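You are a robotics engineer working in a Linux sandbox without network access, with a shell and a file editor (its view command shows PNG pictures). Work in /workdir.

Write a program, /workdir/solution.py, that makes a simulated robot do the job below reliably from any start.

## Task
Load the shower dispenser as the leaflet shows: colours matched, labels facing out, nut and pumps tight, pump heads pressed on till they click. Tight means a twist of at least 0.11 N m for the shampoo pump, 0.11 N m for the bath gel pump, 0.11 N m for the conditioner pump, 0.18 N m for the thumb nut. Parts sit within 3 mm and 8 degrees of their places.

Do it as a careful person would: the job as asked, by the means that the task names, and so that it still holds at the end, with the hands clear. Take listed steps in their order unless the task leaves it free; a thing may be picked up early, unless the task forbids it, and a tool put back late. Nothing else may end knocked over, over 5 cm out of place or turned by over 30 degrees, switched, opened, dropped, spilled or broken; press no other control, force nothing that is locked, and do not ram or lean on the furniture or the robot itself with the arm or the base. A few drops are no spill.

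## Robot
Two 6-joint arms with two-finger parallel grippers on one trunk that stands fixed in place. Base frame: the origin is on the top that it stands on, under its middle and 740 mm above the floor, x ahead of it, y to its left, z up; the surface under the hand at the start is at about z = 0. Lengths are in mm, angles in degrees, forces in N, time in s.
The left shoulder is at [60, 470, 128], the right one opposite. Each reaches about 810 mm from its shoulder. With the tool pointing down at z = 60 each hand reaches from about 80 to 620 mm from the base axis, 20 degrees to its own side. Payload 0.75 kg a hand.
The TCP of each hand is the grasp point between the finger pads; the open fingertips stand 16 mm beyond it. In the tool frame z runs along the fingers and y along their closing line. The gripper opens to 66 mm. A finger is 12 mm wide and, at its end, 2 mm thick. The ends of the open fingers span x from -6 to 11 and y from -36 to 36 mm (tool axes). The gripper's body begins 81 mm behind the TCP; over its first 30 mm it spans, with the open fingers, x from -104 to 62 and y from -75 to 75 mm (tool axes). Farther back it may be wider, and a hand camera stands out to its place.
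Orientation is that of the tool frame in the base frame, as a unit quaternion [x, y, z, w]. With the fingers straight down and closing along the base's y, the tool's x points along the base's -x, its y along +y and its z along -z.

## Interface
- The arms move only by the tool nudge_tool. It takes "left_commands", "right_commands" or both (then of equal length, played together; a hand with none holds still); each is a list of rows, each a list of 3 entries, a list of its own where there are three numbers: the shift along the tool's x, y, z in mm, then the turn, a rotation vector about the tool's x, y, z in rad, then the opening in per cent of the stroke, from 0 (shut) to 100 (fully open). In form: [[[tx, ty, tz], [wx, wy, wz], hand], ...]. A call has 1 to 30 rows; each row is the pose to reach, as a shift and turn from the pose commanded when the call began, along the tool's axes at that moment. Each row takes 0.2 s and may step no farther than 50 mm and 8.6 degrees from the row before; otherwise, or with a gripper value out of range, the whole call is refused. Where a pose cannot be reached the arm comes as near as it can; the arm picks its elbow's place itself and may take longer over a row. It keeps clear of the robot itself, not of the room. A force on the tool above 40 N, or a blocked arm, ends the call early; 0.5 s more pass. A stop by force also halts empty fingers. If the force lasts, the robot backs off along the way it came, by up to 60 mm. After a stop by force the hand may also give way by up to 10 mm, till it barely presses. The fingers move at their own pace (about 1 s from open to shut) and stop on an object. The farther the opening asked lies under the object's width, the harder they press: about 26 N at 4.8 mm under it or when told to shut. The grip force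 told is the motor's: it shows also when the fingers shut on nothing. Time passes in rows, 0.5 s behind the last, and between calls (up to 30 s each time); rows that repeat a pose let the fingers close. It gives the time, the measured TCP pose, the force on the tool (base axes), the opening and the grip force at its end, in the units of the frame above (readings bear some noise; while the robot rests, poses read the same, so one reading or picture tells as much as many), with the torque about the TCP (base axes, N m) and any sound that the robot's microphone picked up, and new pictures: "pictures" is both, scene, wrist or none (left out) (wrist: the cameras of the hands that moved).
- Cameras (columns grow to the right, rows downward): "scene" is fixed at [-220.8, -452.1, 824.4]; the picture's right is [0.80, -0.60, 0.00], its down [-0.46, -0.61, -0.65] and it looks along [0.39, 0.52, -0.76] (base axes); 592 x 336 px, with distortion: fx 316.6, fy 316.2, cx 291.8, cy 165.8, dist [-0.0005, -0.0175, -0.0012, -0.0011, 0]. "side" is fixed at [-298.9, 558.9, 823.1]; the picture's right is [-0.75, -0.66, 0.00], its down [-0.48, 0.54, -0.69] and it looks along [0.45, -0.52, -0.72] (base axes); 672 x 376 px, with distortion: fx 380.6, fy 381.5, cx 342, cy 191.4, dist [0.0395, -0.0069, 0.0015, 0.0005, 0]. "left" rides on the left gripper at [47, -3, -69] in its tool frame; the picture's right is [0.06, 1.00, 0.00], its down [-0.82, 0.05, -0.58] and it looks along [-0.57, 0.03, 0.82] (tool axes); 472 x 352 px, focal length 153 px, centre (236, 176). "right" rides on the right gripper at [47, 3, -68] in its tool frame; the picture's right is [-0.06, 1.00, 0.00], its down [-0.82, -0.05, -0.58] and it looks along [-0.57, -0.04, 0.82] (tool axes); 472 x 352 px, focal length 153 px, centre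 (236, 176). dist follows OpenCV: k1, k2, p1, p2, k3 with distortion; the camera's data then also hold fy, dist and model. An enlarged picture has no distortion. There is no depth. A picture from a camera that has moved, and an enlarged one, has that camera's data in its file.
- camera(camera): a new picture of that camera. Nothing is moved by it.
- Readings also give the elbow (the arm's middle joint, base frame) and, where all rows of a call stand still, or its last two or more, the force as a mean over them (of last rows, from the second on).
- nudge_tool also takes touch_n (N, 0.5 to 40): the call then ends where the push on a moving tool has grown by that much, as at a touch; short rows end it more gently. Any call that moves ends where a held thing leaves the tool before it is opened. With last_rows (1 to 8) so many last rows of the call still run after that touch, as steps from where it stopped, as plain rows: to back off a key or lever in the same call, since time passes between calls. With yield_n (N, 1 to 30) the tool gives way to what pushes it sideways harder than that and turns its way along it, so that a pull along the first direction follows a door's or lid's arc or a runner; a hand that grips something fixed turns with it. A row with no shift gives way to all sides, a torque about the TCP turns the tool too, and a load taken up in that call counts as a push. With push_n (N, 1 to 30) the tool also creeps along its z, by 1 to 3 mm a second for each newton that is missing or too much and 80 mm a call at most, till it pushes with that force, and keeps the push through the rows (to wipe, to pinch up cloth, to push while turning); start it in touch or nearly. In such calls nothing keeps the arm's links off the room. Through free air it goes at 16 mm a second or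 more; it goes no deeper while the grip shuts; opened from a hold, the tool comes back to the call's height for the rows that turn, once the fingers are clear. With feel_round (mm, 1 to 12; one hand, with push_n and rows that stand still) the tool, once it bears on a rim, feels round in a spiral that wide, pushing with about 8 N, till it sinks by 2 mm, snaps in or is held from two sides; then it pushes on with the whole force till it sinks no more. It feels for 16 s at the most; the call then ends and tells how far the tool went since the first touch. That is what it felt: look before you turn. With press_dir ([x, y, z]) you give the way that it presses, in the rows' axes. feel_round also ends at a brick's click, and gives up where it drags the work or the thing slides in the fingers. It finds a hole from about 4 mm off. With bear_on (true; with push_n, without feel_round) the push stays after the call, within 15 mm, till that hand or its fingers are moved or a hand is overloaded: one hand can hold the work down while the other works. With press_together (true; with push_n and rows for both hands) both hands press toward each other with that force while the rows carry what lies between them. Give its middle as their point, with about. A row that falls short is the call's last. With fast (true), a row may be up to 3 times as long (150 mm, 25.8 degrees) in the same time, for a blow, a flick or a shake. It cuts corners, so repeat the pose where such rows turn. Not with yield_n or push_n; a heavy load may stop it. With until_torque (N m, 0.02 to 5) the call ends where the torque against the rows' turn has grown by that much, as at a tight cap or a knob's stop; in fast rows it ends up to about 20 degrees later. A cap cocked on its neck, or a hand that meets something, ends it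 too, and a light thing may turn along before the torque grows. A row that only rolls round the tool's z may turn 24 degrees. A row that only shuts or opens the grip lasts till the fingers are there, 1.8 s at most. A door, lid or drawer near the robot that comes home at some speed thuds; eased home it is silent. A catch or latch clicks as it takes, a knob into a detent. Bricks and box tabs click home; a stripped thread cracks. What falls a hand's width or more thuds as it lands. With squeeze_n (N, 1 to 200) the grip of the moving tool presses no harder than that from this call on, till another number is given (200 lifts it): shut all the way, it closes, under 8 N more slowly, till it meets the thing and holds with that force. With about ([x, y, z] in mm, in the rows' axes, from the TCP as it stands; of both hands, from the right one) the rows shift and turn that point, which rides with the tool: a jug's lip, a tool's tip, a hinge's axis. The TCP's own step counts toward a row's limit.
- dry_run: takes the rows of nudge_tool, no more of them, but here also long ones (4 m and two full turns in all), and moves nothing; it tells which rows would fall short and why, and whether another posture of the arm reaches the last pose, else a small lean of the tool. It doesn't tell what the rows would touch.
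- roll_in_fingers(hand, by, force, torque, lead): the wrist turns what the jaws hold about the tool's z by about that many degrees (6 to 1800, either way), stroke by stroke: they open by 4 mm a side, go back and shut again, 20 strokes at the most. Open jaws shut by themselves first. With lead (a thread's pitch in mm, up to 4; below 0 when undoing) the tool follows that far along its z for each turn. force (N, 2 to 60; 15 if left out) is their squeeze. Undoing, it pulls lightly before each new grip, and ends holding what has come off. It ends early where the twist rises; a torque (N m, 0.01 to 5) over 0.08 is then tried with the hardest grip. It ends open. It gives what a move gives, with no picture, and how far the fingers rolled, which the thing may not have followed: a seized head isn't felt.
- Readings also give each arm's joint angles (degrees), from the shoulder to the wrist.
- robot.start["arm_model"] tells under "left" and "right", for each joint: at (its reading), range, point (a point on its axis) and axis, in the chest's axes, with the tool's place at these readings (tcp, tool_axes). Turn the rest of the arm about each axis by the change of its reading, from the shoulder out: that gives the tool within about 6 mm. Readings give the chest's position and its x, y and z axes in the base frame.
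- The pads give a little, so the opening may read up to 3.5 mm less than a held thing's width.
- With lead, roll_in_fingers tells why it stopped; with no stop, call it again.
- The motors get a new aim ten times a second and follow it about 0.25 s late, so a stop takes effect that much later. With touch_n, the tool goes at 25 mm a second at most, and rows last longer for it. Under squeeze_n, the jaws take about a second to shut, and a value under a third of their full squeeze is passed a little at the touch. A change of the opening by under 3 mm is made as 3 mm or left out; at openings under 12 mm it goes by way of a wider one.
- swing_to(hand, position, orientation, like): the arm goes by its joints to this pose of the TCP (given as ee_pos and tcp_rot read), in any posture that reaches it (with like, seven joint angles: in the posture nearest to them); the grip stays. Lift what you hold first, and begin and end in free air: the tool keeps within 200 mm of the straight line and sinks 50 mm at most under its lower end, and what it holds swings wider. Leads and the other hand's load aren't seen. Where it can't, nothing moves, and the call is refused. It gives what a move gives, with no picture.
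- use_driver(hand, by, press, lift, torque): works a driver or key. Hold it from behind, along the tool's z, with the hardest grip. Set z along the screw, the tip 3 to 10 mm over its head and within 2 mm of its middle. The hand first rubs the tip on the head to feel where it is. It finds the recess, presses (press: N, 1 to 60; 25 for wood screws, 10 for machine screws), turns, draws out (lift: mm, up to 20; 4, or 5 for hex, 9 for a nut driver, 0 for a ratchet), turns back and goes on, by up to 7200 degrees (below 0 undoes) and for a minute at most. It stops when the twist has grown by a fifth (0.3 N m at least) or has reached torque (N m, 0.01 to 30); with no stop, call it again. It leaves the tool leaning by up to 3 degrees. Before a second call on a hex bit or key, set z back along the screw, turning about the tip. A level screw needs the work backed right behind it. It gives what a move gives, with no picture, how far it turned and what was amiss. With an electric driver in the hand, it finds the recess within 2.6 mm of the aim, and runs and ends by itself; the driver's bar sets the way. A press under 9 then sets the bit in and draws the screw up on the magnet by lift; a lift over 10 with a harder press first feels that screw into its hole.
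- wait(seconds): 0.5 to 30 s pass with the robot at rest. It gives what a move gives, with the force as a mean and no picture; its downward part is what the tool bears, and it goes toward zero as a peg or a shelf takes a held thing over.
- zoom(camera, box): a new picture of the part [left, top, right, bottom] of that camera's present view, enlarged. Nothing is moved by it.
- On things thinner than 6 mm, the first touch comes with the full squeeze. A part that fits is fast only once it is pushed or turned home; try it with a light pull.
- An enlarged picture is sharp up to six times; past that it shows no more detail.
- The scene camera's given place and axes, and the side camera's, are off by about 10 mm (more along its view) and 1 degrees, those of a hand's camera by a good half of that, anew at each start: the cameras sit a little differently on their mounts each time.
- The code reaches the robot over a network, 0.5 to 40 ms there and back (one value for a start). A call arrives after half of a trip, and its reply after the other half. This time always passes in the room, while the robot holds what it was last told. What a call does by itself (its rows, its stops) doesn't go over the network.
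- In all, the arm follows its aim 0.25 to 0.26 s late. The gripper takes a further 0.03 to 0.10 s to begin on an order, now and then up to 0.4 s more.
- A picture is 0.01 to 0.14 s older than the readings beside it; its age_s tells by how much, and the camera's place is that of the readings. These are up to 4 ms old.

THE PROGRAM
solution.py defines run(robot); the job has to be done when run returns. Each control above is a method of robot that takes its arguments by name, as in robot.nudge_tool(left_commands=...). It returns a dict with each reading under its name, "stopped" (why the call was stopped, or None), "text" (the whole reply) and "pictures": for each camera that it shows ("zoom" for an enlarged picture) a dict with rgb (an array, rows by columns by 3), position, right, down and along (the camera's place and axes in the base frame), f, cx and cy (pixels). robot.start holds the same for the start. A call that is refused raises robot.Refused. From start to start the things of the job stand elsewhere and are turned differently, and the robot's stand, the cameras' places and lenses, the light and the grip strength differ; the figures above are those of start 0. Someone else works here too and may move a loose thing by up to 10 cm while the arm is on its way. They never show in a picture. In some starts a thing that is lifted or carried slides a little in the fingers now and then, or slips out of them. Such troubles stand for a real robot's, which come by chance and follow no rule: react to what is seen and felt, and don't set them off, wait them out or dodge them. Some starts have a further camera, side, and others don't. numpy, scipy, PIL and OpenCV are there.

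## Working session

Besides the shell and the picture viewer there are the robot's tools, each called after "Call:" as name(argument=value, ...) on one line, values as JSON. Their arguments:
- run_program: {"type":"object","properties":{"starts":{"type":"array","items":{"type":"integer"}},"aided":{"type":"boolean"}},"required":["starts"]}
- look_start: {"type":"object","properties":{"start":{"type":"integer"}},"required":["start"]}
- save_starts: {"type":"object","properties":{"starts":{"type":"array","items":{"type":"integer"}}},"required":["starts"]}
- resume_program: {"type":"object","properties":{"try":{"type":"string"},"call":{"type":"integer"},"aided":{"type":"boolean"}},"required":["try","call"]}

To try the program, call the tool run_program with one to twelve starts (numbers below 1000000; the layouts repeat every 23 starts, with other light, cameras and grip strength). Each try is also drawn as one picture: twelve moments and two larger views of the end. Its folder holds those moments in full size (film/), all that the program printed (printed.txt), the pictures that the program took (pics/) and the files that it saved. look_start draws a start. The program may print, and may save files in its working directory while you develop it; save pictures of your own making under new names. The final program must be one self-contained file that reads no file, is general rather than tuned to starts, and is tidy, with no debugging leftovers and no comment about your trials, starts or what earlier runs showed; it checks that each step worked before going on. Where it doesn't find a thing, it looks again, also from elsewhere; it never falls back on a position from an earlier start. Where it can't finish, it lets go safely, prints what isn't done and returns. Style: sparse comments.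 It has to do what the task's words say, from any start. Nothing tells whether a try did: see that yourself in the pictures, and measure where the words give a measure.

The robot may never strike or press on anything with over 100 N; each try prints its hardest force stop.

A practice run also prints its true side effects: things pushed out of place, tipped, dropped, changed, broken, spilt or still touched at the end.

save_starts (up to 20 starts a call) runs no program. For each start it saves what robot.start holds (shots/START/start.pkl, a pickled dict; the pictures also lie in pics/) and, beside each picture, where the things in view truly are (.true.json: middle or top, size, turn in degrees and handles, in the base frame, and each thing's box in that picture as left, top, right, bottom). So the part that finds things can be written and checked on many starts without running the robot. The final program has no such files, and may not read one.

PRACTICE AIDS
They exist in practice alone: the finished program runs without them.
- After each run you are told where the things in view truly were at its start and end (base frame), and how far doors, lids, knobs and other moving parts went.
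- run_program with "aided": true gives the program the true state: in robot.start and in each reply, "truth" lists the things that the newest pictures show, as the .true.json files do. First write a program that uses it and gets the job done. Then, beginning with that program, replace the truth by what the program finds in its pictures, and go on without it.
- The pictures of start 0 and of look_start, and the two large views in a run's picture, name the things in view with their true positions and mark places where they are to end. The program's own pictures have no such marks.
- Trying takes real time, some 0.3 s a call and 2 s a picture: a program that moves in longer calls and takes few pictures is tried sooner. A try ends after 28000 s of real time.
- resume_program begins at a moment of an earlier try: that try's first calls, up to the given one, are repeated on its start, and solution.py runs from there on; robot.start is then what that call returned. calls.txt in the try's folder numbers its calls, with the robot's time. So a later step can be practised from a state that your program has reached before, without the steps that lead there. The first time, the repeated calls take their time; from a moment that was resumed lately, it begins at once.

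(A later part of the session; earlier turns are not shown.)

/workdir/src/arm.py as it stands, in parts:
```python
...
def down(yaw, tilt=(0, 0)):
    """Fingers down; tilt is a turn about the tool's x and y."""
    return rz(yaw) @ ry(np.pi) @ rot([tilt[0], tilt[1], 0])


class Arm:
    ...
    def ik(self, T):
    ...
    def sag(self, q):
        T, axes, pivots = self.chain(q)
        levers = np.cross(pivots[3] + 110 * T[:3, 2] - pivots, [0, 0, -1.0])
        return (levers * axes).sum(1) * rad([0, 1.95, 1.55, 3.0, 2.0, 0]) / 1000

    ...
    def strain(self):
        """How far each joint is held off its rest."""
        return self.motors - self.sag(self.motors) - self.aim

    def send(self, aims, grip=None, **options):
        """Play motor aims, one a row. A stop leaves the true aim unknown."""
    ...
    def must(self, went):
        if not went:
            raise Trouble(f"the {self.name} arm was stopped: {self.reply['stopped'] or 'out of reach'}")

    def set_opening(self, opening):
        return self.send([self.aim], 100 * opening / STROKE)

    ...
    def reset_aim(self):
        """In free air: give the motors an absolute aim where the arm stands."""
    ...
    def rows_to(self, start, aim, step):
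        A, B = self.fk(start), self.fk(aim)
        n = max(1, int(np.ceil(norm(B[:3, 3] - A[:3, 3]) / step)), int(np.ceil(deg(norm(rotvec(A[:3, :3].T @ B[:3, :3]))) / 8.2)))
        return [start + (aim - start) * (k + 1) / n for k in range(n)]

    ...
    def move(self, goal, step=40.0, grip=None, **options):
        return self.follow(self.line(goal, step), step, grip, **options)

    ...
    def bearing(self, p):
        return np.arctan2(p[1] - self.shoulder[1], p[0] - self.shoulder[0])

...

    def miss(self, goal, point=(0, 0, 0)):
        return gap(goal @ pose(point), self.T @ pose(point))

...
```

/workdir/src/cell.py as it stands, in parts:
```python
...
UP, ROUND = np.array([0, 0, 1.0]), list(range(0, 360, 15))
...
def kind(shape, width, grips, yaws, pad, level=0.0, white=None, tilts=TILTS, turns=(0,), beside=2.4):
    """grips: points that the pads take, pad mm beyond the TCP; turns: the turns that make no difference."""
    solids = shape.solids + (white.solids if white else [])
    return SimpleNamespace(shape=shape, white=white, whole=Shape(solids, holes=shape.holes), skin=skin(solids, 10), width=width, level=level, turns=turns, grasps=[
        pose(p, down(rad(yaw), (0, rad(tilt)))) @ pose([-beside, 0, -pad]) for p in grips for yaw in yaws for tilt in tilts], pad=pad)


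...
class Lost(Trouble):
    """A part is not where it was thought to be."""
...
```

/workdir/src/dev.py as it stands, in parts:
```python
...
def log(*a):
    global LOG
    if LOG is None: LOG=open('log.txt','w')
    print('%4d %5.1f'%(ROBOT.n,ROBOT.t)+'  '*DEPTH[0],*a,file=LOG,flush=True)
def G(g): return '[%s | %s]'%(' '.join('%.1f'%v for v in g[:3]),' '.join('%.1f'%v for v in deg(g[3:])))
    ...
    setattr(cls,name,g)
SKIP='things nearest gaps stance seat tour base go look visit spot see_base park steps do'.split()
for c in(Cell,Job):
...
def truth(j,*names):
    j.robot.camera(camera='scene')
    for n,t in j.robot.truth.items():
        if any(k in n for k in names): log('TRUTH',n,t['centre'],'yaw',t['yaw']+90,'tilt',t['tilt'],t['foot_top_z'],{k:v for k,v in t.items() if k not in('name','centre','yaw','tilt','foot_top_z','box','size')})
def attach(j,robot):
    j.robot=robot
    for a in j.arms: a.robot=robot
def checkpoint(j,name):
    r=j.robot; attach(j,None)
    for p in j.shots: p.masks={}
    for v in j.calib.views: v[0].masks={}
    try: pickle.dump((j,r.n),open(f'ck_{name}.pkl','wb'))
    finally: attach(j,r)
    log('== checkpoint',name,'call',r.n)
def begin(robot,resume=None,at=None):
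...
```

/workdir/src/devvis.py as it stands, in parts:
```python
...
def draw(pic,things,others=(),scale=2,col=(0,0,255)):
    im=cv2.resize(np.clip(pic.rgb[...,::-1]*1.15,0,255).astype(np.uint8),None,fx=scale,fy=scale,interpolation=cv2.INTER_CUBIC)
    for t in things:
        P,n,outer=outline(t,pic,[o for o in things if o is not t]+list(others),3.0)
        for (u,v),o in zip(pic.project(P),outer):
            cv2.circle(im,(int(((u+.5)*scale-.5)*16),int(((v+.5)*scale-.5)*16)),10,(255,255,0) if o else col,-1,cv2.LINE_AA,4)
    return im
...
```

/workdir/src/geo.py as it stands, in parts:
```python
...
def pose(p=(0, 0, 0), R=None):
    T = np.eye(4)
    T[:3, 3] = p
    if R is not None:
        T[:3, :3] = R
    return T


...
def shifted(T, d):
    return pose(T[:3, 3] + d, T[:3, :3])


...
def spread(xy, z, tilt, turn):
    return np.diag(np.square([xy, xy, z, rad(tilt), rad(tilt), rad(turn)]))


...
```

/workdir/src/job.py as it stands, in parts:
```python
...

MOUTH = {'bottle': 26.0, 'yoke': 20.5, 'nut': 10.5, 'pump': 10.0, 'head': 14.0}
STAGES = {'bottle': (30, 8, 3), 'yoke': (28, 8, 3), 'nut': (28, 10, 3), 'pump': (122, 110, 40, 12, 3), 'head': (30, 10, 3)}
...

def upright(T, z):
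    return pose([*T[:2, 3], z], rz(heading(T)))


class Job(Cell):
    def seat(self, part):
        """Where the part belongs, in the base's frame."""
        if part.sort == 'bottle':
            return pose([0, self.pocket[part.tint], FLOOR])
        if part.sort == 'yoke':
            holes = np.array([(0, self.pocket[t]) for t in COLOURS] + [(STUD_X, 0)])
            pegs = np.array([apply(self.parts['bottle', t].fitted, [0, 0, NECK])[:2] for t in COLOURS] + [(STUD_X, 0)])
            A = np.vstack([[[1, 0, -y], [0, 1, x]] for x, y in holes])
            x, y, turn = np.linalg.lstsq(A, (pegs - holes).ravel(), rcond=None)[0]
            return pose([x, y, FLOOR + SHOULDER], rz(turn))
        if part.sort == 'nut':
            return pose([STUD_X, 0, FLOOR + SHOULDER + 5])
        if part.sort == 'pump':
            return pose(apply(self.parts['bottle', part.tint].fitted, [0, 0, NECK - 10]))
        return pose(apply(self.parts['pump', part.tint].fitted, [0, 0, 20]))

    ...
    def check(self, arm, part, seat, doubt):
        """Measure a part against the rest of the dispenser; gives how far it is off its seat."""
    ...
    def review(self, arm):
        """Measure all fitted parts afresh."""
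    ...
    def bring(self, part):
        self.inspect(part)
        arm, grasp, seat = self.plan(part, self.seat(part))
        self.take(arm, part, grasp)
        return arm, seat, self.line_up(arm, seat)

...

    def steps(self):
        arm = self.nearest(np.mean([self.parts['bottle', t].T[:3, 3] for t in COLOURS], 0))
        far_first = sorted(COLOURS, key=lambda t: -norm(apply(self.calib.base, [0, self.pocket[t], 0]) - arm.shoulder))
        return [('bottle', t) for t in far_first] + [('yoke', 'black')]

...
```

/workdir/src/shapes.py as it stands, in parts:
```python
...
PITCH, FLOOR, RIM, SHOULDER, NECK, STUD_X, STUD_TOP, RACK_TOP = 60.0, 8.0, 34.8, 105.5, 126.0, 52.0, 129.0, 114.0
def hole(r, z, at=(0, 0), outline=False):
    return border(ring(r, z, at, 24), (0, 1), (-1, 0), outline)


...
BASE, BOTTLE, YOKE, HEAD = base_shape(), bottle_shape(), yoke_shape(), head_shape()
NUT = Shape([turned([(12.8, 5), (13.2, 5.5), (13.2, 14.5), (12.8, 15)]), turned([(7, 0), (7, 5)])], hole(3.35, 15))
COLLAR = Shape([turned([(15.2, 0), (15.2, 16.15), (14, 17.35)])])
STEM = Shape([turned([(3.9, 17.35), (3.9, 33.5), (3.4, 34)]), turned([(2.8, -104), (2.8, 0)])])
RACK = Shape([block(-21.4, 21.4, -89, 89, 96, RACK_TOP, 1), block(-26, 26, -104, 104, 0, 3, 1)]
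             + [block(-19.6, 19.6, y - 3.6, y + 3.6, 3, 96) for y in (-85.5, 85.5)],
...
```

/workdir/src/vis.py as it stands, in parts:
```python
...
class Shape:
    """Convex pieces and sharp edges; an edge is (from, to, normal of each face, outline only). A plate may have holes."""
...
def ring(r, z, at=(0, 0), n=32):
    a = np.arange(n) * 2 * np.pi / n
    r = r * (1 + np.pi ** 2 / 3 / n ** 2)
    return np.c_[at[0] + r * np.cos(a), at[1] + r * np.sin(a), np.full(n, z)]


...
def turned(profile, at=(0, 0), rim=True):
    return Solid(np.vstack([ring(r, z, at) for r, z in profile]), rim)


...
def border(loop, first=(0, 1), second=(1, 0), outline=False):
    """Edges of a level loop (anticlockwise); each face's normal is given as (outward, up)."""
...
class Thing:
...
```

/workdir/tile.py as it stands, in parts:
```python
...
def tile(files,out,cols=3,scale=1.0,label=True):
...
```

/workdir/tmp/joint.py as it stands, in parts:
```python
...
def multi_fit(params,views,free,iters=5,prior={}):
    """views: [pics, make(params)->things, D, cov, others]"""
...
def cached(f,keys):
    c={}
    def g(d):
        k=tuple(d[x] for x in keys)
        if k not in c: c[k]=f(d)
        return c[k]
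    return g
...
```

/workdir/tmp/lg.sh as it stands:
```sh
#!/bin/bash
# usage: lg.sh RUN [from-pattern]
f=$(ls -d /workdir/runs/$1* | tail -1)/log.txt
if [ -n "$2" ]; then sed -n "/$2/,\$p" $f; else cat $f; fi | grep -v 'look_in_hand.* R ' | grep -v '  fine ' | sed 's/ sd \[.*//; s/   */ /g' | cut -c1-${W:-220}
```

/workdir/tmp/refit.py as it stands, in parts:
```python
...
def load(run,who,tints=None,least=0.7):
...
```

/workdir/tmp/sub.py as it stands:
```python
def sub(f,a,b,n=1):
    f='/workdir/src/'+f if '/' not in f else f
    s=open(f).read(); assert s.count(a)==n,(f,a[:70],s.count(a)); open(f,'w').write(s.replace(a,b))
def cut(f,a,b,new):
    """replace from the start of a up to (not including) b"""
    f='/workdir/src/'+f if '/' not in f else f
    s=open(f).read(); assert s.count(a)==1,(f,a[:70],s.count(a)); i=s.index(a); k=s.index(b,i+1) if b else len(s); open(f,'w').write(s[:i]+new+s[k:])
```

```bash
cd /workdir; W=300 tmp/lg.sh 019 | grep -v 'set_open\|head'
```

```text
 389 518.3 back q6 -149.7 tq 0.07 F [-1.6, -7.1, -2.5] op 37.8 0.1 d [-1. -1.4 1.5] s [ 0.06 -0.58 0.44 0.05 -0.19 0.27] ([26.0, 164.0], -54.0, 0)
 392 521.5 turn q6 -90.8 tq 0.07 F [-0.8, -3.9, 3.8] op 29.7 24.0 d [ 0.9 -0.7 1. ] s [-0.05 -0.71 -0.1 -0.23 0.16 -0.79] ([25.0, 163.0], -113.0, 0)
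 393 523.0 turn q6 -30.8 tq 0.11 F [-1.9, -8.4, 1.1] op 29.7 23.7 d [ 1.1 -0.5 0.6] s [-0.06 -0.63 -0.1 -0.24 0.14 -0.78] ([24.0, 163.0], -173.0, 0)
 394 524.3 turn q6 29.5 tq 0.01 F [-0.4, -4.9, 2.1] op 29.7 24.0 d [ 2.1 -1. 0.2] s [-0.23 -0.57 -0.1 -0.26 0.18 -0.5 ] ([24.0, 163.0], 127.0, 1)
 395 526.6 turn q6 89.2 tq 0.09 F [0.0, -4.2, 0.7] op 29.7 23.7 d [ 1.6 -1.4 -0.2] s [-0.24 -0.51 -0.1 -0.13 0.35 -0.78] ([24.0, 162.0], 67.0, 1)
 396 528.1 turn q6 149.5 tq 0.06 F [-0.4, -2.0, 1.8] op 29.7 24.2 d [ 0.1 -0.6 -0.7] s [ 0.04 -0.43 -0.1 -0.16 0.26 -0.46] ([23.0, 161.0], 6.0, 0)
 397 528.1 TRUTH conditioner pump [160.0, -109.0, 92.0] yaw 96.0 tilt 0 [23.0, 161.0] {}
 401 533.9 back q6 -149.8 tq 0.0 F [-1.1, -2.0, -0.3] op 37.5 0.0 d [-0.2 -0.6 -0.5] s [ 0.01 -0.32 0.1 -0.01 0.01 0.2 ] ([23.0, 161.0], 6.0, 0)
 404 537.0 turn q6 -90.7 tq 0.02 F [1.0, 1.4, 5.4] op 29.7 23.2 d [ 1.9 0.6 -0.9] s [-0.21 -0.49 -0.39 -0.11 0.18 -0.7 ] ([23.0, 161.0], -53.0, 1)
 405 538.5 turn q6 -30.6 tq 0.07 F [-0.1, 0.0, 2.3] op 29.7 23.9 d [ 1.7 0.3 -1.2] s [-0.1 -0.48 -0.35 -0.28 0.2 -0.56] ([22.0, 161.0], -113.0, 1)
 406 539.9 turn q6 29.4 tq 0.05 F [0.8, 0.8, 4.1] op 29.7 23.9 d [ 2.3 -0.2 -1.8] s [-0.18 -0.45 -0.26 -0.32 0.18 -0.57] ([22.0, 161.0], -173.0, 2)
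 407 541.4 turn q6 89.6 tq 0.08 F [1.2, 3.7, 5.6] op 29.7 23.8 d [ 1.7 -0.5 -2.8] s [-0.2 -0.47 -0.03 -0.15 0.02 -0.37] ([21.0, 160.0], 127.0, 1)
 408 542.9 turn q6 149.4 tq 0.05 F [0.1, -2.6, 2.4] op 29.7 23.9 d [ 1. -0.6 -2.8] s [-0.16 -0.46 -0.05 -0.03 0.12 -0.57] ([21.0, 159.0], 67.0, 1)
 409 542.9 TRUTH conditioner pump [161.0, -110.0, 90.0] yaw 157.0 tilt 1 [21.0, 159.0] {}
 413 548.6 back q6 -149.4 tq 0.0 F [-0.6, -3.0, -0.2] op 37.8 0.1 d [-0. -0.4 -2.7] s [-0. -0.31 0.13 -0.04 -0.1 0.63] ([21.0, 159.0], 67.0, 0)
 416 552.0 turn q6 -90.4 tq 0.07 F [-1.1, -4.8, 2.0] op 29.7 24.6 d [ 1.2 0.3 -3.1] s [-0.03 -0.5 -0.34 -0.29 0.26 -0.38] ([20.0, 158.0], 7.0, 1)
 417 553.5 turn q6 -30.4 tq 0.01 F [1.5, 1.6, 6.5] op 29.7 24.3 d [ 1.4 0.8 -3.5] s [-0.06 -0.46 -0.31 -0.23 0.08 -0.42] ([19.0, 158.0], -53.0, 1)
 418 554.8 turn q6 29.4 tq -0.03 F [0.5, -3.4, 1.5] op 29.7 23.7 d [ 1.9 0.3 -4. ] s [-0.12 -0.42 -0.25 -0.32 0.09 -0.59] ([19.0, 158.0], -113.0, 2)
 419 556.7 turn q6 90.0 tq 0.03 F [1.5, 0.9, 2.7] op 29.7 24.5 d [ 0.8 -0.5 -4.5] s [-0.06 -0.4 -0.19 -0.17 0.32 -0.04] ([19.0, 157.0], -173.0, 1)
 420 558.7 turn q6 148.3 tq 0.22 F [-0.4, -2.7, 0.3] op 29.7 24.0 d [ 0.4 -0.2 -5. ] s [-0.04 -0.38 -0.13 -0.08 0.17 -1.7 ] ([18.0, 157.0], 128.0, 0)
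 421 558.7 TRUTH conditioner pump [160.0, -110.0, 88.0] yaw 218.0 tilt 0 [18.0, 157.0] {}
 425 564.4 back q6 -149.5 tq -0.03 F [-1.3, -4.0, -0.3] op 37.8 0.0 d [ 0.5 0.2 -5.3] s [-0.06 -0.24 -0.04 -0.03 -0.06 0.51] ([18.0, 156.0], 128.0, 0)
 428 567.0 ! nudge_tool stopped in row 3 (right hand): the torque grew by the amount asked; the commanded pose is now the measured one ['stopped in row 3 (right hand): the torque grew by the amount asked; the commanded pose is now the measured one']
 428 567.0 turn q6 -143.8 tq -0.15 F [0.8, 0.1, -0.2] op 29.1 24.6 d [ 2.5 0.8 -5.1] s [0. 0. 0. 0. 0. 0.] ([18.0, 156.0], 130.0, 1)
 429 567.0 TRUTH conditioner pump [159.0, -111.0, 87.0] yaw 220.0 tilt 1 [18.0, 156.0] {}
 434 570.8 back q6 -149.8 tq -0.02 F [0.4, 1.1, 0.3] op 38.1 0.0 d [ 0. 0.5 -5.4] s [-0. -0.27 0.01 0.03 -0.18 0.2 ] ([18.0, 156.0], 130.0, 0)
 437 573.4 ! nudge_tool stopped in row 3 (right hand): the torque grew by the amount asked; the commanded pose is now the measured one ['stopped in row 3 (right hand): the torque grew by the amount asked; the commanded pose is now the measured one']
 437 573.4 turn q6 -143.1 tq 0.01 F [1.0, 1.0, 1.5] op 28.8 23.8 d [ 2.5 1.2 -5.3] s [0. 0. 0. 0. 0. 0.] ([18.0, 157.0], 132.0, 1)
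 438 573.4 TRUTH conditioner pump [159.0, -111.0, 87.0] yaw 222.0 tilt 1 [18.0, 157.0] {}
 443 577.3 back q6 -149.7 tq 0.0 F [-0.7, -2.3, -1.9] op 37.8 0.0 d [ 0.2 0.4 -5.5] s [-0.01 -0.23 -0.02 -0.02 -0.11 0.31] ([18.0, 156.0], 132.0, 0)
 446 581.4 turn q6 -90.4 tq 0.05 F [-0.9, -4.8, 3.2] op 30.0 24.1 d [ 1.4 0.1 -6. ] s [-0.1 -0.44 -0.44 -0.23 0.45 -0.4 ] ([18.0, 156.0], 72.0, 1)
 447 582.9 turn q6 -30.7 tq 0.04 F [0.0, -2.0, 5.4] op 30.0 24.0 d [ 1.1 0.9 -6.3] s [-0.01 -0.42 -0.41 -0.23 0.22 -0.68] ([17.0, 156.0], 12.0, 2)
 448 584.2 turn q6 29.3 tq 0.09 F [0.0, -0.4, 2.7] op 29.7 23.6 d [ 0.9 0.2 -7.1] s [ 0.01 -0.39 -0.28 -0.28 0.25 -0.7 ] ([17.0, 156.0], -49.0, 1)
 449 585.7 turn q6 89.6 tq 0.07 F [0.1, -0.6, 2.9] op 29.7 23.8 d [ 0.4 -0. -7.3] s [-0.03 -0.39 -0.24 -0.08 0.28 -0.39] ([17.0, 155.0], -110.0, 1)
 450 586.8 ! nudge_tool stopped in row 3 (right hand): the torque grew by the amount asked; the commanded pose is now the measured one ['stopped in row 3 (right hand): the torque grew by the amount asked; the commanded pose is now the measured one']
 450 586.8 turn q6 103.5 tq -0.14 F [-2.2, -3.3, -0.2] op 29.4 23.9 d [-1.9 0. -7.3] s [0. 0. 0. 0. 0. 0.] ([16.0, 155.0], -121.0, 1)
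 451 586.8 TRUTH conditioner pump [161.0, -110.0, 86.0] yaw -31.0 tilt 1 [16.0, 155.0] {}
 455 590.7 back q6 0.4 tq -0.02 F [-0.7, -3.2, -0.2] op 38.1 0.1 d [-0.6 0. -7.5] s [ 0.04 -0.28 0.04 0.07 -0.04 0.43] ([16.0, 154.0], -123.0, 0)
 456 591.6 == checkpoint tight call 456
 457 592.4 step 1 q6 0.3 tq 0.14 F [-0.8, -4.0, 0.5] op 30.0 24.0 d [-0.3 0. -7.5] s [ 0.01 -0.27 0.03 0.04 -0.05 -0.7 ] ([16.0, 154.0], -123.0, 0)
 458 593.1 step 2 q6 0.8 tq 0.13 F [-0.6, -1.7, 0.4] op 30.0 24.1 d [-0.4 0. -7.4] s [ 0.08 -0.28 0.03 -0.06 -0.04 -1.2 ] ([16.0, 154.0], -124.0, 0)
 459 593.8 step 3 q6 1.6 tq 0.15 F [0.6, -0.8, 0.3] op 30.0 24.0 d [-0.3 -0.2 -7.4] s [ 0.11 -0.27 0.02 -0.15 0.03 -1.4 ] ([16.0, 154.0], -124.0, 0)
 460 594.6 step 4 q6 2.8 tq 0.21 F [-0.1, 1.1, 1.3] op 29.7 24.2 d [-0.3 -0.2 -7.4] s [ 0.15 -0.26 0.01 -0.24 0.05 -1.2 ] ([16.0, 154.0], -124.0, 0)
 461 595.3 step 5 q6 3.5 tq 0.28 F [0.2, 1.5, 1.8] op 29.7 23.6 d [-0.2 -0.2 -7.4] s [ 0.05 -0.27 0.01 -0.07 0.03 -1.48] ([16.0, 154.0], -124.0, 0)
 462 596.0 step 6 q6 4.8 tq 0.18 F [1.0, 0.6, 2.3] op 29.7 24.1 d [-0.2 -0.2 -7.4] s [ 0.1 -0.26 0.01 -0.16 0.04 -1.21] ([16.0, 154.0], -124.0, 0)
 463 596.7 step 7 q6 5.0 tq 0.27 F [-1.2, -5.2, 0.2] op 29.7 24.6 d [-0.2 -0.2 -7.4] s [ 0.09 -0.26 0.01 -0.15 0.04 -1.99] ([16.0, 154.0], -124.0, 0)
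 464 597.5 step 8 q6 6.1 tq 0.26 F [1.2, 2.8, 4.2] op 29.7 23.7 d [-0.1 -0. -7.4] s [ 0.1 -0.27 0.02 -0.18 -0.04 -1.9 ] ([16.0, 154.0], -124.0, 0)
 465 598.2 step 7 q6 6.1 tq 0.15 F [-0.3, -5.0, 1.5] op 29.7 23.9 d [-0.1 -0. -7.4] s [ 0.1 -0.27 0.02 -0.18 -0.04 -0.9 ] ([16.0, 154.0], -125.0, 0)
 466 598.9 step 5 q6 5.3 tq 0.01 F [-1.2, -5.8, -0.2] op 29.7 24.1 d [-0.1 -0. -7.4] s [ 0.1 -0.27 0.02 -0.19 -0.04 0.3 ] ([16.0, 154.0], -124.0, 0)
 467 599.6 step 3 q6 3.9 tq -0.09 F [-1.1, -5.3, 0.0] op 29.7 24.3 d [ 0.5 -0.2 -7.5] s [-0.03 -0.26 0.02 -0.13 -0.03 0.9 ] ([16.0, 154.0], -122.0, 0)
 468 600.3 step 1 q6 3.3 tq -0.31 F [-1.8, -2.1, 0.5] op 29.7 23.6 d [ 0.8 -0.2 -7.4] s [-0.17 -0.24 -0.01 0.06 -0. 2.33] ([16.0, 154.0], -122.0, 0)
 469 601.1 step -1 q6 0.5 tq -0.2 F [-0.8, -0.6, 0.8] op 29.7 23.9 d [ 1. -0.2 -7.4] s [-0.26 -0.22 -0.04 0.19 0.03 1.52] ([16.0, 154.0], -119.0, 0)
 470 601.8 step -3 q6 -1.7 tq -0.2 F [1.5, 5.2, 5.0] op 29.7 24.2 d [ 1. -0.3 -7.5] s [-0.25 -0.25 0.02 0.16 -0.05 1.33] ([16.0, 154.0], -117.0, 0)
 471 602.7 step -5 q6 -4.2 tq -0.13 F [-1.3, -7.3, -0.1] op 29.7 23.9 d [ 0.9 -1. -7.1] s [-0.23 -0.27 -0.03 0.09 0.24 0.8 ] ([16.0, 154.0], -115.0, 0)
 472 603.4 step -7 q6 -6.4 tq -0.1 F [-0.2, -2.0, -0.1] op 29.7 24.3 d [ 0.7 -0.9 -7.1] s [-0.16 -0.26 -0.04 0.03 0.24 0.57] ([16.0, 154.0], -112.0, 0)
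 473 604.1 step -9 q6 -8.3 tq -0.08 F [0.0, -0.7, 2.3] op 29.7 23.7 d [ 0.3 -0.7 -7.4] s [-0.05 -0.24 -0.02 -0.05 0.18 0.71] ([16.0, 154.0], -110.0, 0)
 474 604.9 step -11 q6 -10.3 tq -0.07 F [0.3, 2.2, 3.6] op 29.7 23.8 d [ 0.1 -0.4 -7.4] s [ 0.03 -0.26 -0. -0.14 0.07 0.71] ([16.0, 154.0], -108.0, 0)
 475 605.6 step -13 q6 -12.8 tq 0.01 F [-1.2, -5.2, 0.5] op 29.7 24.7 d [ 0. -0.3 -7.4] s [ 0.04 -0.25 -0.02 -0.12 0.08 0.2 ] ([16.0, 154.0], -106.0, 0)
 476 606.3 step -15 q6 -14.6 tq -0.01 F [-1.5, -4.4, 0.6] op 29.7 24.3 d [ 0. -0.3 -7.4] s [ 0.02 -0.22 -0.05 -0.09 0.14 0.43] ([16.0, 154.0], -104.0, 0)
```

```bash
cd /workdir; cat > tmp/pump2.py <<'E'
import sys; sys.path[:0]=['src','.','tmp']
from joint import *
def collar(d):
    return Shape([turned([(d['r0'],0),(d['r'],d['z0']),(d['r'],d['z1']),(d['r1'],d['z']-d['c']),(d['rt'],d['z'])])],border(ring(d['rt'],d['z']),(0,1),(.7,.7)))
def stem(d):
    return Shape([turned([(d['s'],d['z']),(d['s'],d['top']-.8),(d['s']-.8,d['top'])]),turned([(d['t'],-d['L']),(d['t'],0)])],border(ring(d['s'],d['z'],n=16),(0,1),(0,1)))
def nut(d):
    return Shape([turned([(d['r']-.4,d['z']),(d['r'],d['z']+.5),(d['r'],14.5),(d['rt'],15)]),turned([(d['hub'],0),(d['hub'],d['z'])])],hole(d['i'],15))
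if __name__=='__main__':
    V=[]
    if sys.argv[1]=='pump':
        d=dict(r0=14.8,r=15.2,z0=2,z1=14,r1=14.8,c=1,rt=13.9,z=17.35,s=3.9,top=34,t=2.8,L=104)
        mc,ms=cached(collar,list(d)),cached(stem,list(d)); mk=lambda d:[Thing(mc(d),pose(),'pink'),Thing(ms(d),pose())]
        for n,r,pics,th,oth in load('015_start4',('look','look_in_hand'),('pink',),0.3):
            if (not r or n<15) and n<26: V.append([pics,mk,th[0].T,spread(2,2,1,.1),oth])
        free=[k for k in d if k not in('top','z0','z1')]
    else:
        d=dict(r=13.2,z=5,rt=12.8,hub=7,i=3.35); m=cached(nut,list(d)); mk=lambda d:[Thing(m(d),pose(),'brass')]
        for n,r,pics,th,oth in load('014_start4',('look','look_in_hand'),('brass',),0.3):
            if not r or n<15: V.append([pics,mk,th[0].T,spread(2,2,1,.1),oth])
        free=['z','rt','i','r']
    print(len(V)); d=multi_fit(d,V,free,5)
    tile([draw(p,[t.at(v[2]@t.T) for t in v[1](d)],v[4],1) for v in V for p in v[0]][:12],'tmp/a.png',4)
E
python3 tmp/pump2.py nut | tail -2; cp tmp/a.png tmp/b.png; python3 tmp/pump2.py pump | tail -2
```

```text
4 {'z': 5.41, 'rt': 12.96, 'i': 3.28, 'r': 13.0}
sd {'z': 0.05, 'rt': 0.01, 'i': 0.01, 'r': 0.02}
4 {'r0': 15.09, 'r': 15.01, 'r1': 15.14, 'c': 1.38, 'rt': 14.11, 'z': 16.88, 's': 3.94, 't': 2.44, 'L': 100.64}
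sd {'r0': 0.03, 'r': 0.02, 'r1': 0.02, 'c': 0.03, 'rt': 0.02, 'z': 0.03, 's': 0.01, 't': 0.02, 'L': 0.29}
```

View /workdir/tmp/a.png

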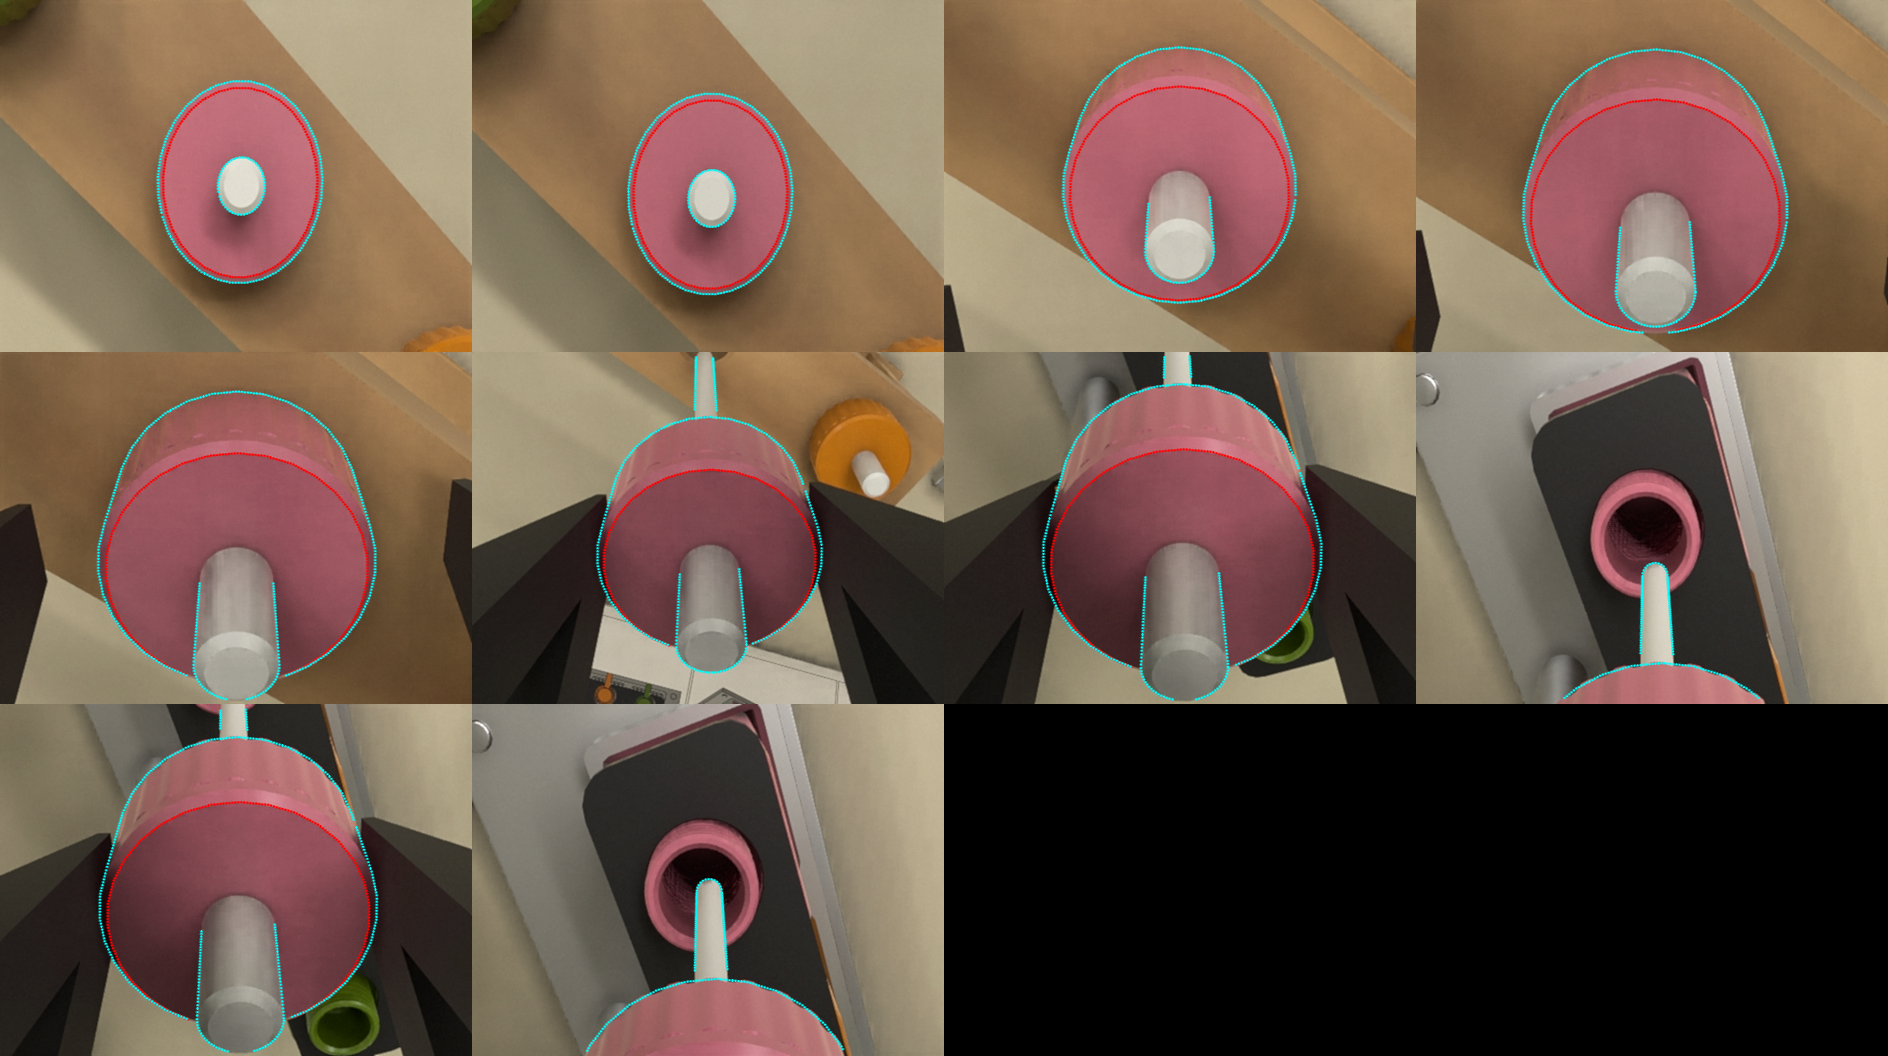

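View /workdir/tmp/b.png

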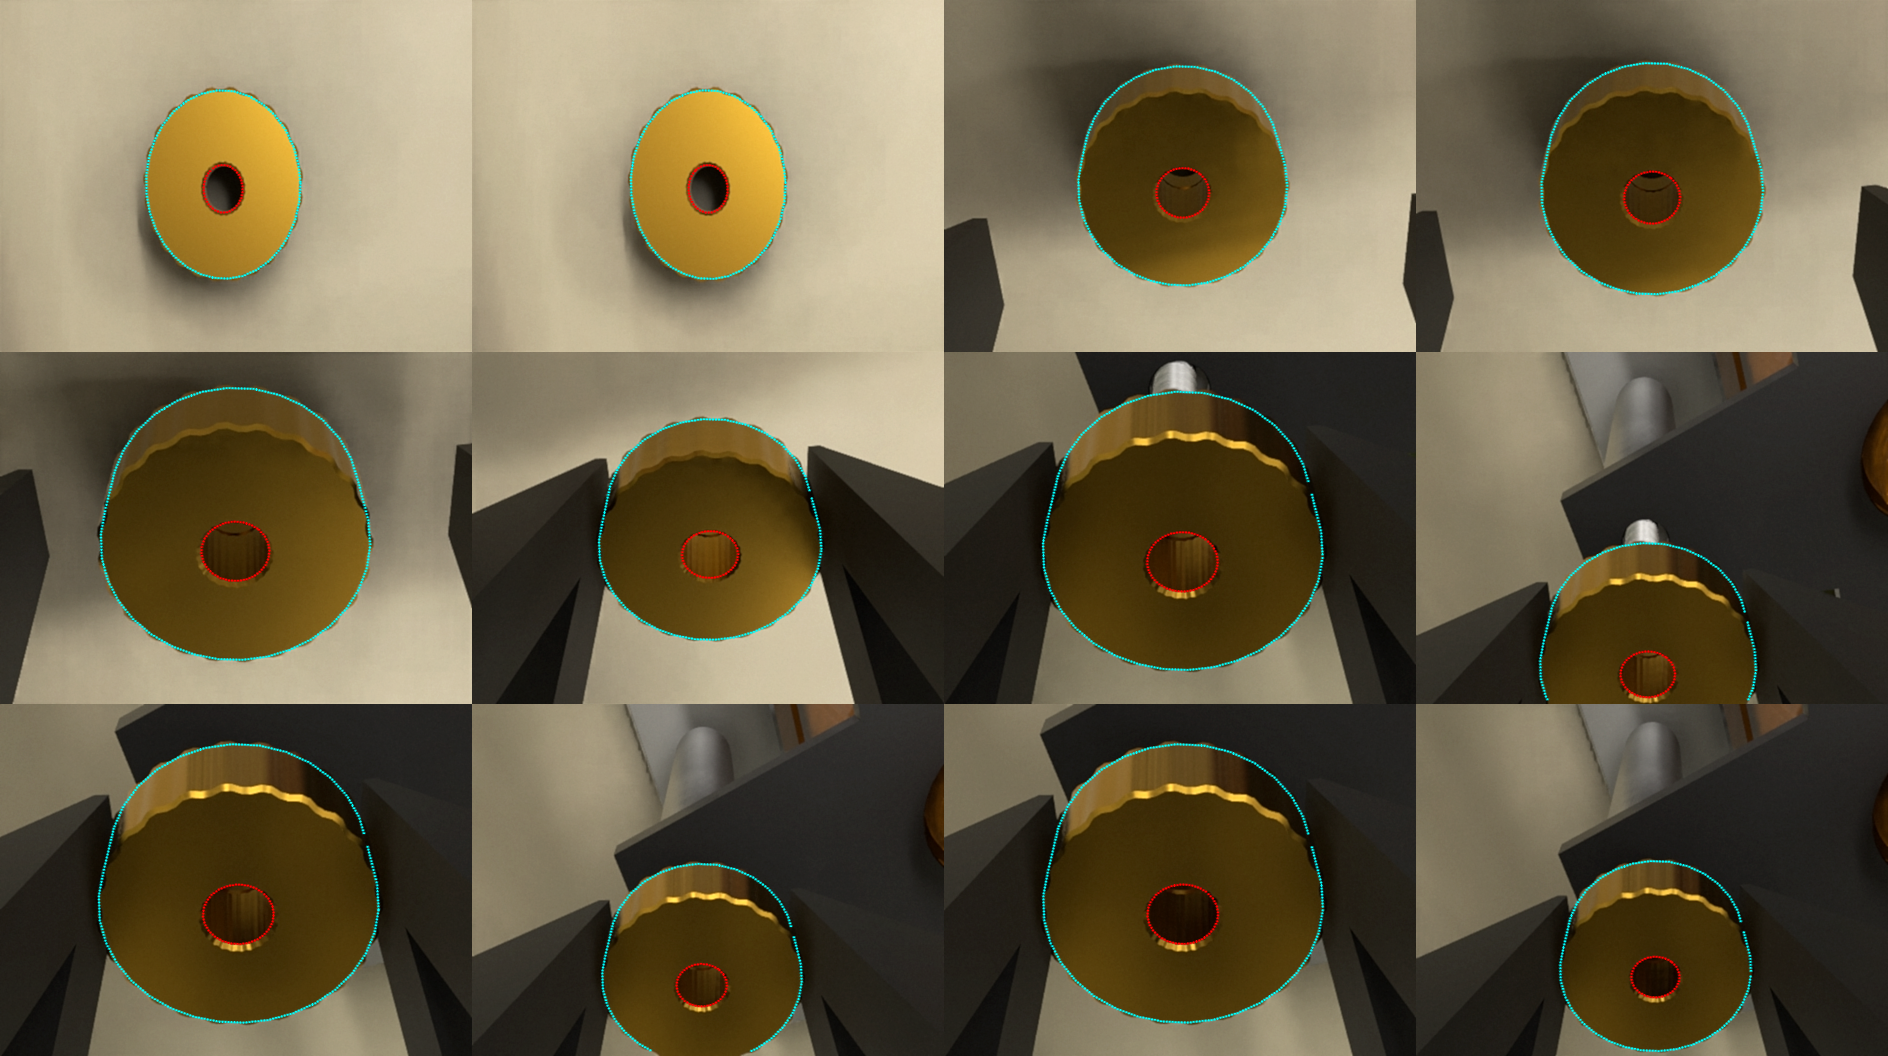

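```bash
cd /workdir; python3 - <<'E'
import sys; sys.path.insert(0,'tmp')
from sub import *
cut('shapes.py',"NUT = Shape(","RACK = Shape(","""NUT = Shape([turned([(12.7, 5.2), (13.1, 5.7), (13.1, 14.7), (12.9, 15)]), turned([(7, 0), (7, 5.2)])], hole(3.3, 15) + border(ring(12.9, 15)))
COLLAR = Shape([turned([(15.1, 0), (15.1, 15.6), (14.1, 17)])], border(ring(14.1, 17), (0, 1), (0.7, 0.7)))
STEM = Shape([turned([(3.95, 17), (3.95, 33.2), (3.15, 34)]), turned([(2.45, -103), (2.45, 0)])])
""")
sub('arm.py',"    def miss(self, goal",'''    def rest_at(self, T):
        """Aim the motors, without any lead, at the place and axis of this pose; the last joint stays."""
        q = self.ik(T)
        return self.send(self.rows_to(self.aim, np.r_[(q - self.offset - self.sag(q))[:5], self.aim[5]], 10))

    def roll(self, angle, step=22.0, **options):
        """Turn the last joint alone to this angle; clockwise from above counts up."""
        aim = np.r_[self.aim[:5], -self.side * rad(angle)]
        return self.send(np.linspace(self.aim, aim, 2 + int(deg(abs(aim - self.aim)[5]) / step))[1:], **options)

    @property
    def rolled(self):
        return -self.side * deg(self.motors[5])

    @property
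    def twist(self):
        return self.reply[self.name + '_torque'][2]

    def miss(self, goal''')
cut('job.py',"MOUTH = {","def upright",'''MOUTH = {'bottle': 26.8, 'yoke': 20.5, 'nut': 10.5, 'pump': 14.3, 'head': 14.0}
STAGES = {'bottle': (30, 8, 3), 'yoke': (28, 8, 3), 'nut': (28, 10, 3), 'pump': (122, 110, 40, 12, 3), 'head': (30, 10, 3)}
FINE = {'bottle': (0.9, 1.0), 'yoke': (0.55, 0.4), 'nut': (0.7, 1.0), 'pump': (0.7, 1.0), 'head': (0.55, 1.0)}
THREADS = {'nut': SimpleNamespace(length=5.7, pitch=1.0, grip=21.0, twist=0.18),
           'pump': SimpleNamespace(length=9.5, pitch=3.0, grip=19.0, twist=0.11)}


''')
sub('job.py',"[0, 0, NECK - 10]","[0, 0, NECK - MOUTH['pump']]")
sub('job.py',"    def steps(self):",'''    def screw(self, arm, part, T):
        """Turn a part that sits at T on the start of its thread till it is tight."""
        thread, turned, stalls = THREADS[part.sort], 0.0, 0
        while True:
            sunk = min(turned / 360 * thread.pitch, thread.length)
            grip = pose(T[:3, 3] + (thread.grip - sunk) * UP, down(arm.bearing(T[:3, 3])))
            arm.set_opening(part.kind.width + 8)
            arm.reset_aim()
            arm.must(arm.rest_at(grip) and arm.roll(-150 if stalls < 3 else 0))
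            arm.set_opening(0)
            if abs(arm.opening - part.kind.width) > 3:
                raise Lost(f'the fingers missed the {part.name}')
            if stalls == 3:
                break
            start = arm.rolled
            arm.rest_at(shifted(grip, -(2 + thread.pitch / 2) * UP))
            went = arm.roll(150, 20, until_torque=0.13)
            progress = arm.rolled - start
            turned, stalls = turned + progress * (progress > 20), 0 if went else stalls + 1 if progress < 20 else 1
            if went:
                arm.rest_at(shifted(grip, -progress / 360 * thread.pitch * UP))
            self.note(part, progress, turned)
        twists = []
        for angle in range(3, 22, 3):
            arm.roll(angle)
            twists.append(arm.twist)
        self.note(part, twists, arm.opening)
        arm.set_opening(part.kind.width + 8)
        arm.move(shifted(arm.T, 45 * UP), 15)

    def note(self, *a):
        pass

    def steps(self):''')
sub('dev.py',"def attach(",'''def note(j,part,*a):
    arm=j.active; t=[t for t in arm.reply.get('truth') or [] if t['name'].endswith(part.name)]
    log('note',*[np.round(x,2) for x in a],'tq',arm.twist,'s',deg(arm.strain()),'at',arm.T[:3,3].round(1),t and (t[0]['centre'],t[0]['foot_top_z'],t[0]['yaw']+90,t[0]['tilt']))
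Job.note=note
def attach(''')
sub('dev.py',"park steps do'","park steps do note'")
E
cat > solution.py <<'E'
import sys; sys.path.insert(0,'/workdir/src')
import dev
from dev import *
dev.SAVE=2; dev.FINELOG=False
def run(robot):
    t0=time.time(); j=begin(robot,'/workdir/runs/014_start4/ck_nut_down.pkl',317)
    try:
        arm=j.arms[1]; nut=arm.held; T=pose(arm.T[:3,3]-[0,0,17.6]); arm.rest_at(arm.T); arm.held=None
        j.screw(arm,nut,T); truth(j,'nut'); nut.fitted=j.seat(nut)
        for p in j.parts.values():
            if p.fitted is not None and p is not nut: p.fitted=shifted(p.fitted,[-1.1,0,0])
        j.check(arm,nut,j.seat(nut),spread(0.4,2,0.2,0.1))
        j.review(arm); checkpoint(j,'nut')
        for tint in 'pink',:
            pump=j.parts['pump',tint]
            arm,seat,home=j.bring(pump)
            for rise in 11,7.5: arm.move(shifted(home,rise*UP),4); log(G(arm.miss(home)))
            T=pose((arm.T@arm.hold)[:3,3]); arm.rest_at(arm.T); arm.held=None
            j.screw(arm,pump,T); truth(j,pump.name)
            j.check(arm,pump,seat,spread(0.6,2,0.4,0.1)); checkpoint(j,'pump_'+tint)
        head=j.parts['head','pink']
        arm,seat,home=j.bring(head); truth(j,'conditioner pump'); checkpoint(j,'head_lined')
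        for rise in 13,11,9,7,5,3,1,-1,-3,-5:
            arm.move(shifted(home,rise*UP),2); log(rise,G(arm.miss(home)),deg(arm.strain()),arm.reply[arm.name+'_ft_force'],[l for l in arm.reply['text'].split('\n') if not l.startswith(('left','right','time','chest'))]); truth(j,'conditioner pump head')
    except Exception: log(traceback.format_exc()); print(traceback.format_exc()[-600:])
    pickle.dump(j.robot.calls,open('calls.pkl','wb'))
    print('real',round(time.time()-t0),'in calls',round(j.robot.spent))
E
```

```text
(no output)
```

Call:
resume_program(try="runs/014_start4", call=317, aided=true)

```text
start 4: the program ran to its end; ended at 481 s after 246 calls; force stops 0; side effects: hk head c is still touched; hk head c does not stay where it was left; picture: runs/020_start4/film.png
truly, at the start (base frame, mm): square shampoo bottle middle [302.0, 197.0, 63.0], turned -95.0 degrees; square bath gel bottle middle [179.0, 120.0, 63.0], turned -82.0 degrees; square conditioner bottle middle [215.0, 323.0, 63.0], turned -94.0 degrees; locking yoke middle [63.0, 221.0, 17.0], turned -64.0 degrees; thumb nut middle [60.0, -104.0, 8.0], turned -63.0 degrees; shampoo pump middle [220.0, -382.0, 79.0], turned -90.0 degrees; bath gel pump middle [220.0, -258.0, 79.0], turned -90.0 degrees; conditioner pump middle [220.0, -320.0, 79.0], turned -90.0 degrees; shampoo pump head middle [91.0, -293.0, 11.0], turned -69.0 degrees; bath gel pump head middle [5.0, -343.0, 11.0], turned -61.0 degrees; conditioner pump head middle [125.0, -193.0, 11.0], turned -118.0 degrees; leaflet middle [457.0, -84.0, 133.0], turned -75.0 degrees
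truly, at the end (base frame, mm): square shampoo bottle middle [160.0, 11.0, 71.0], turned -90.0 degrees; square bath gel bottle middle [160.0, -49.0, 71.0], turned -89.0 degrees; square conditioner bottle middle [160.0, -110.0, 71.0], turned -88.0 degrees; locking yoke middle [182.0, -49.0, 116.0], turned -90.0 degrees; thumb nut middle [212.0, -50.0, 126.0], turned 162.0 degrees; shampoo pump middle [220.0, -382.0, 79.0], turned -90.0 degrees; bath gel pump middle [220.0, -258.0, 79.0], turned -90.0 degrees; conditioner pump middle [160.0, -110.0, 85.0], turned -132.0 degrees; shampoo pump head middle [91.0, -293.0, 11.0], turned -69.0 degrees; bath gel pump head middle [5.0, -343.0, 11.0], turned -61.0 degrees; conditioner pump head middle [149.0, -110.0, 155.0], turned -91.0 degrees; leaflet middle [457.0, -84.0, 133.0], turned -75.0 degrees
real 247 in calls 240
```

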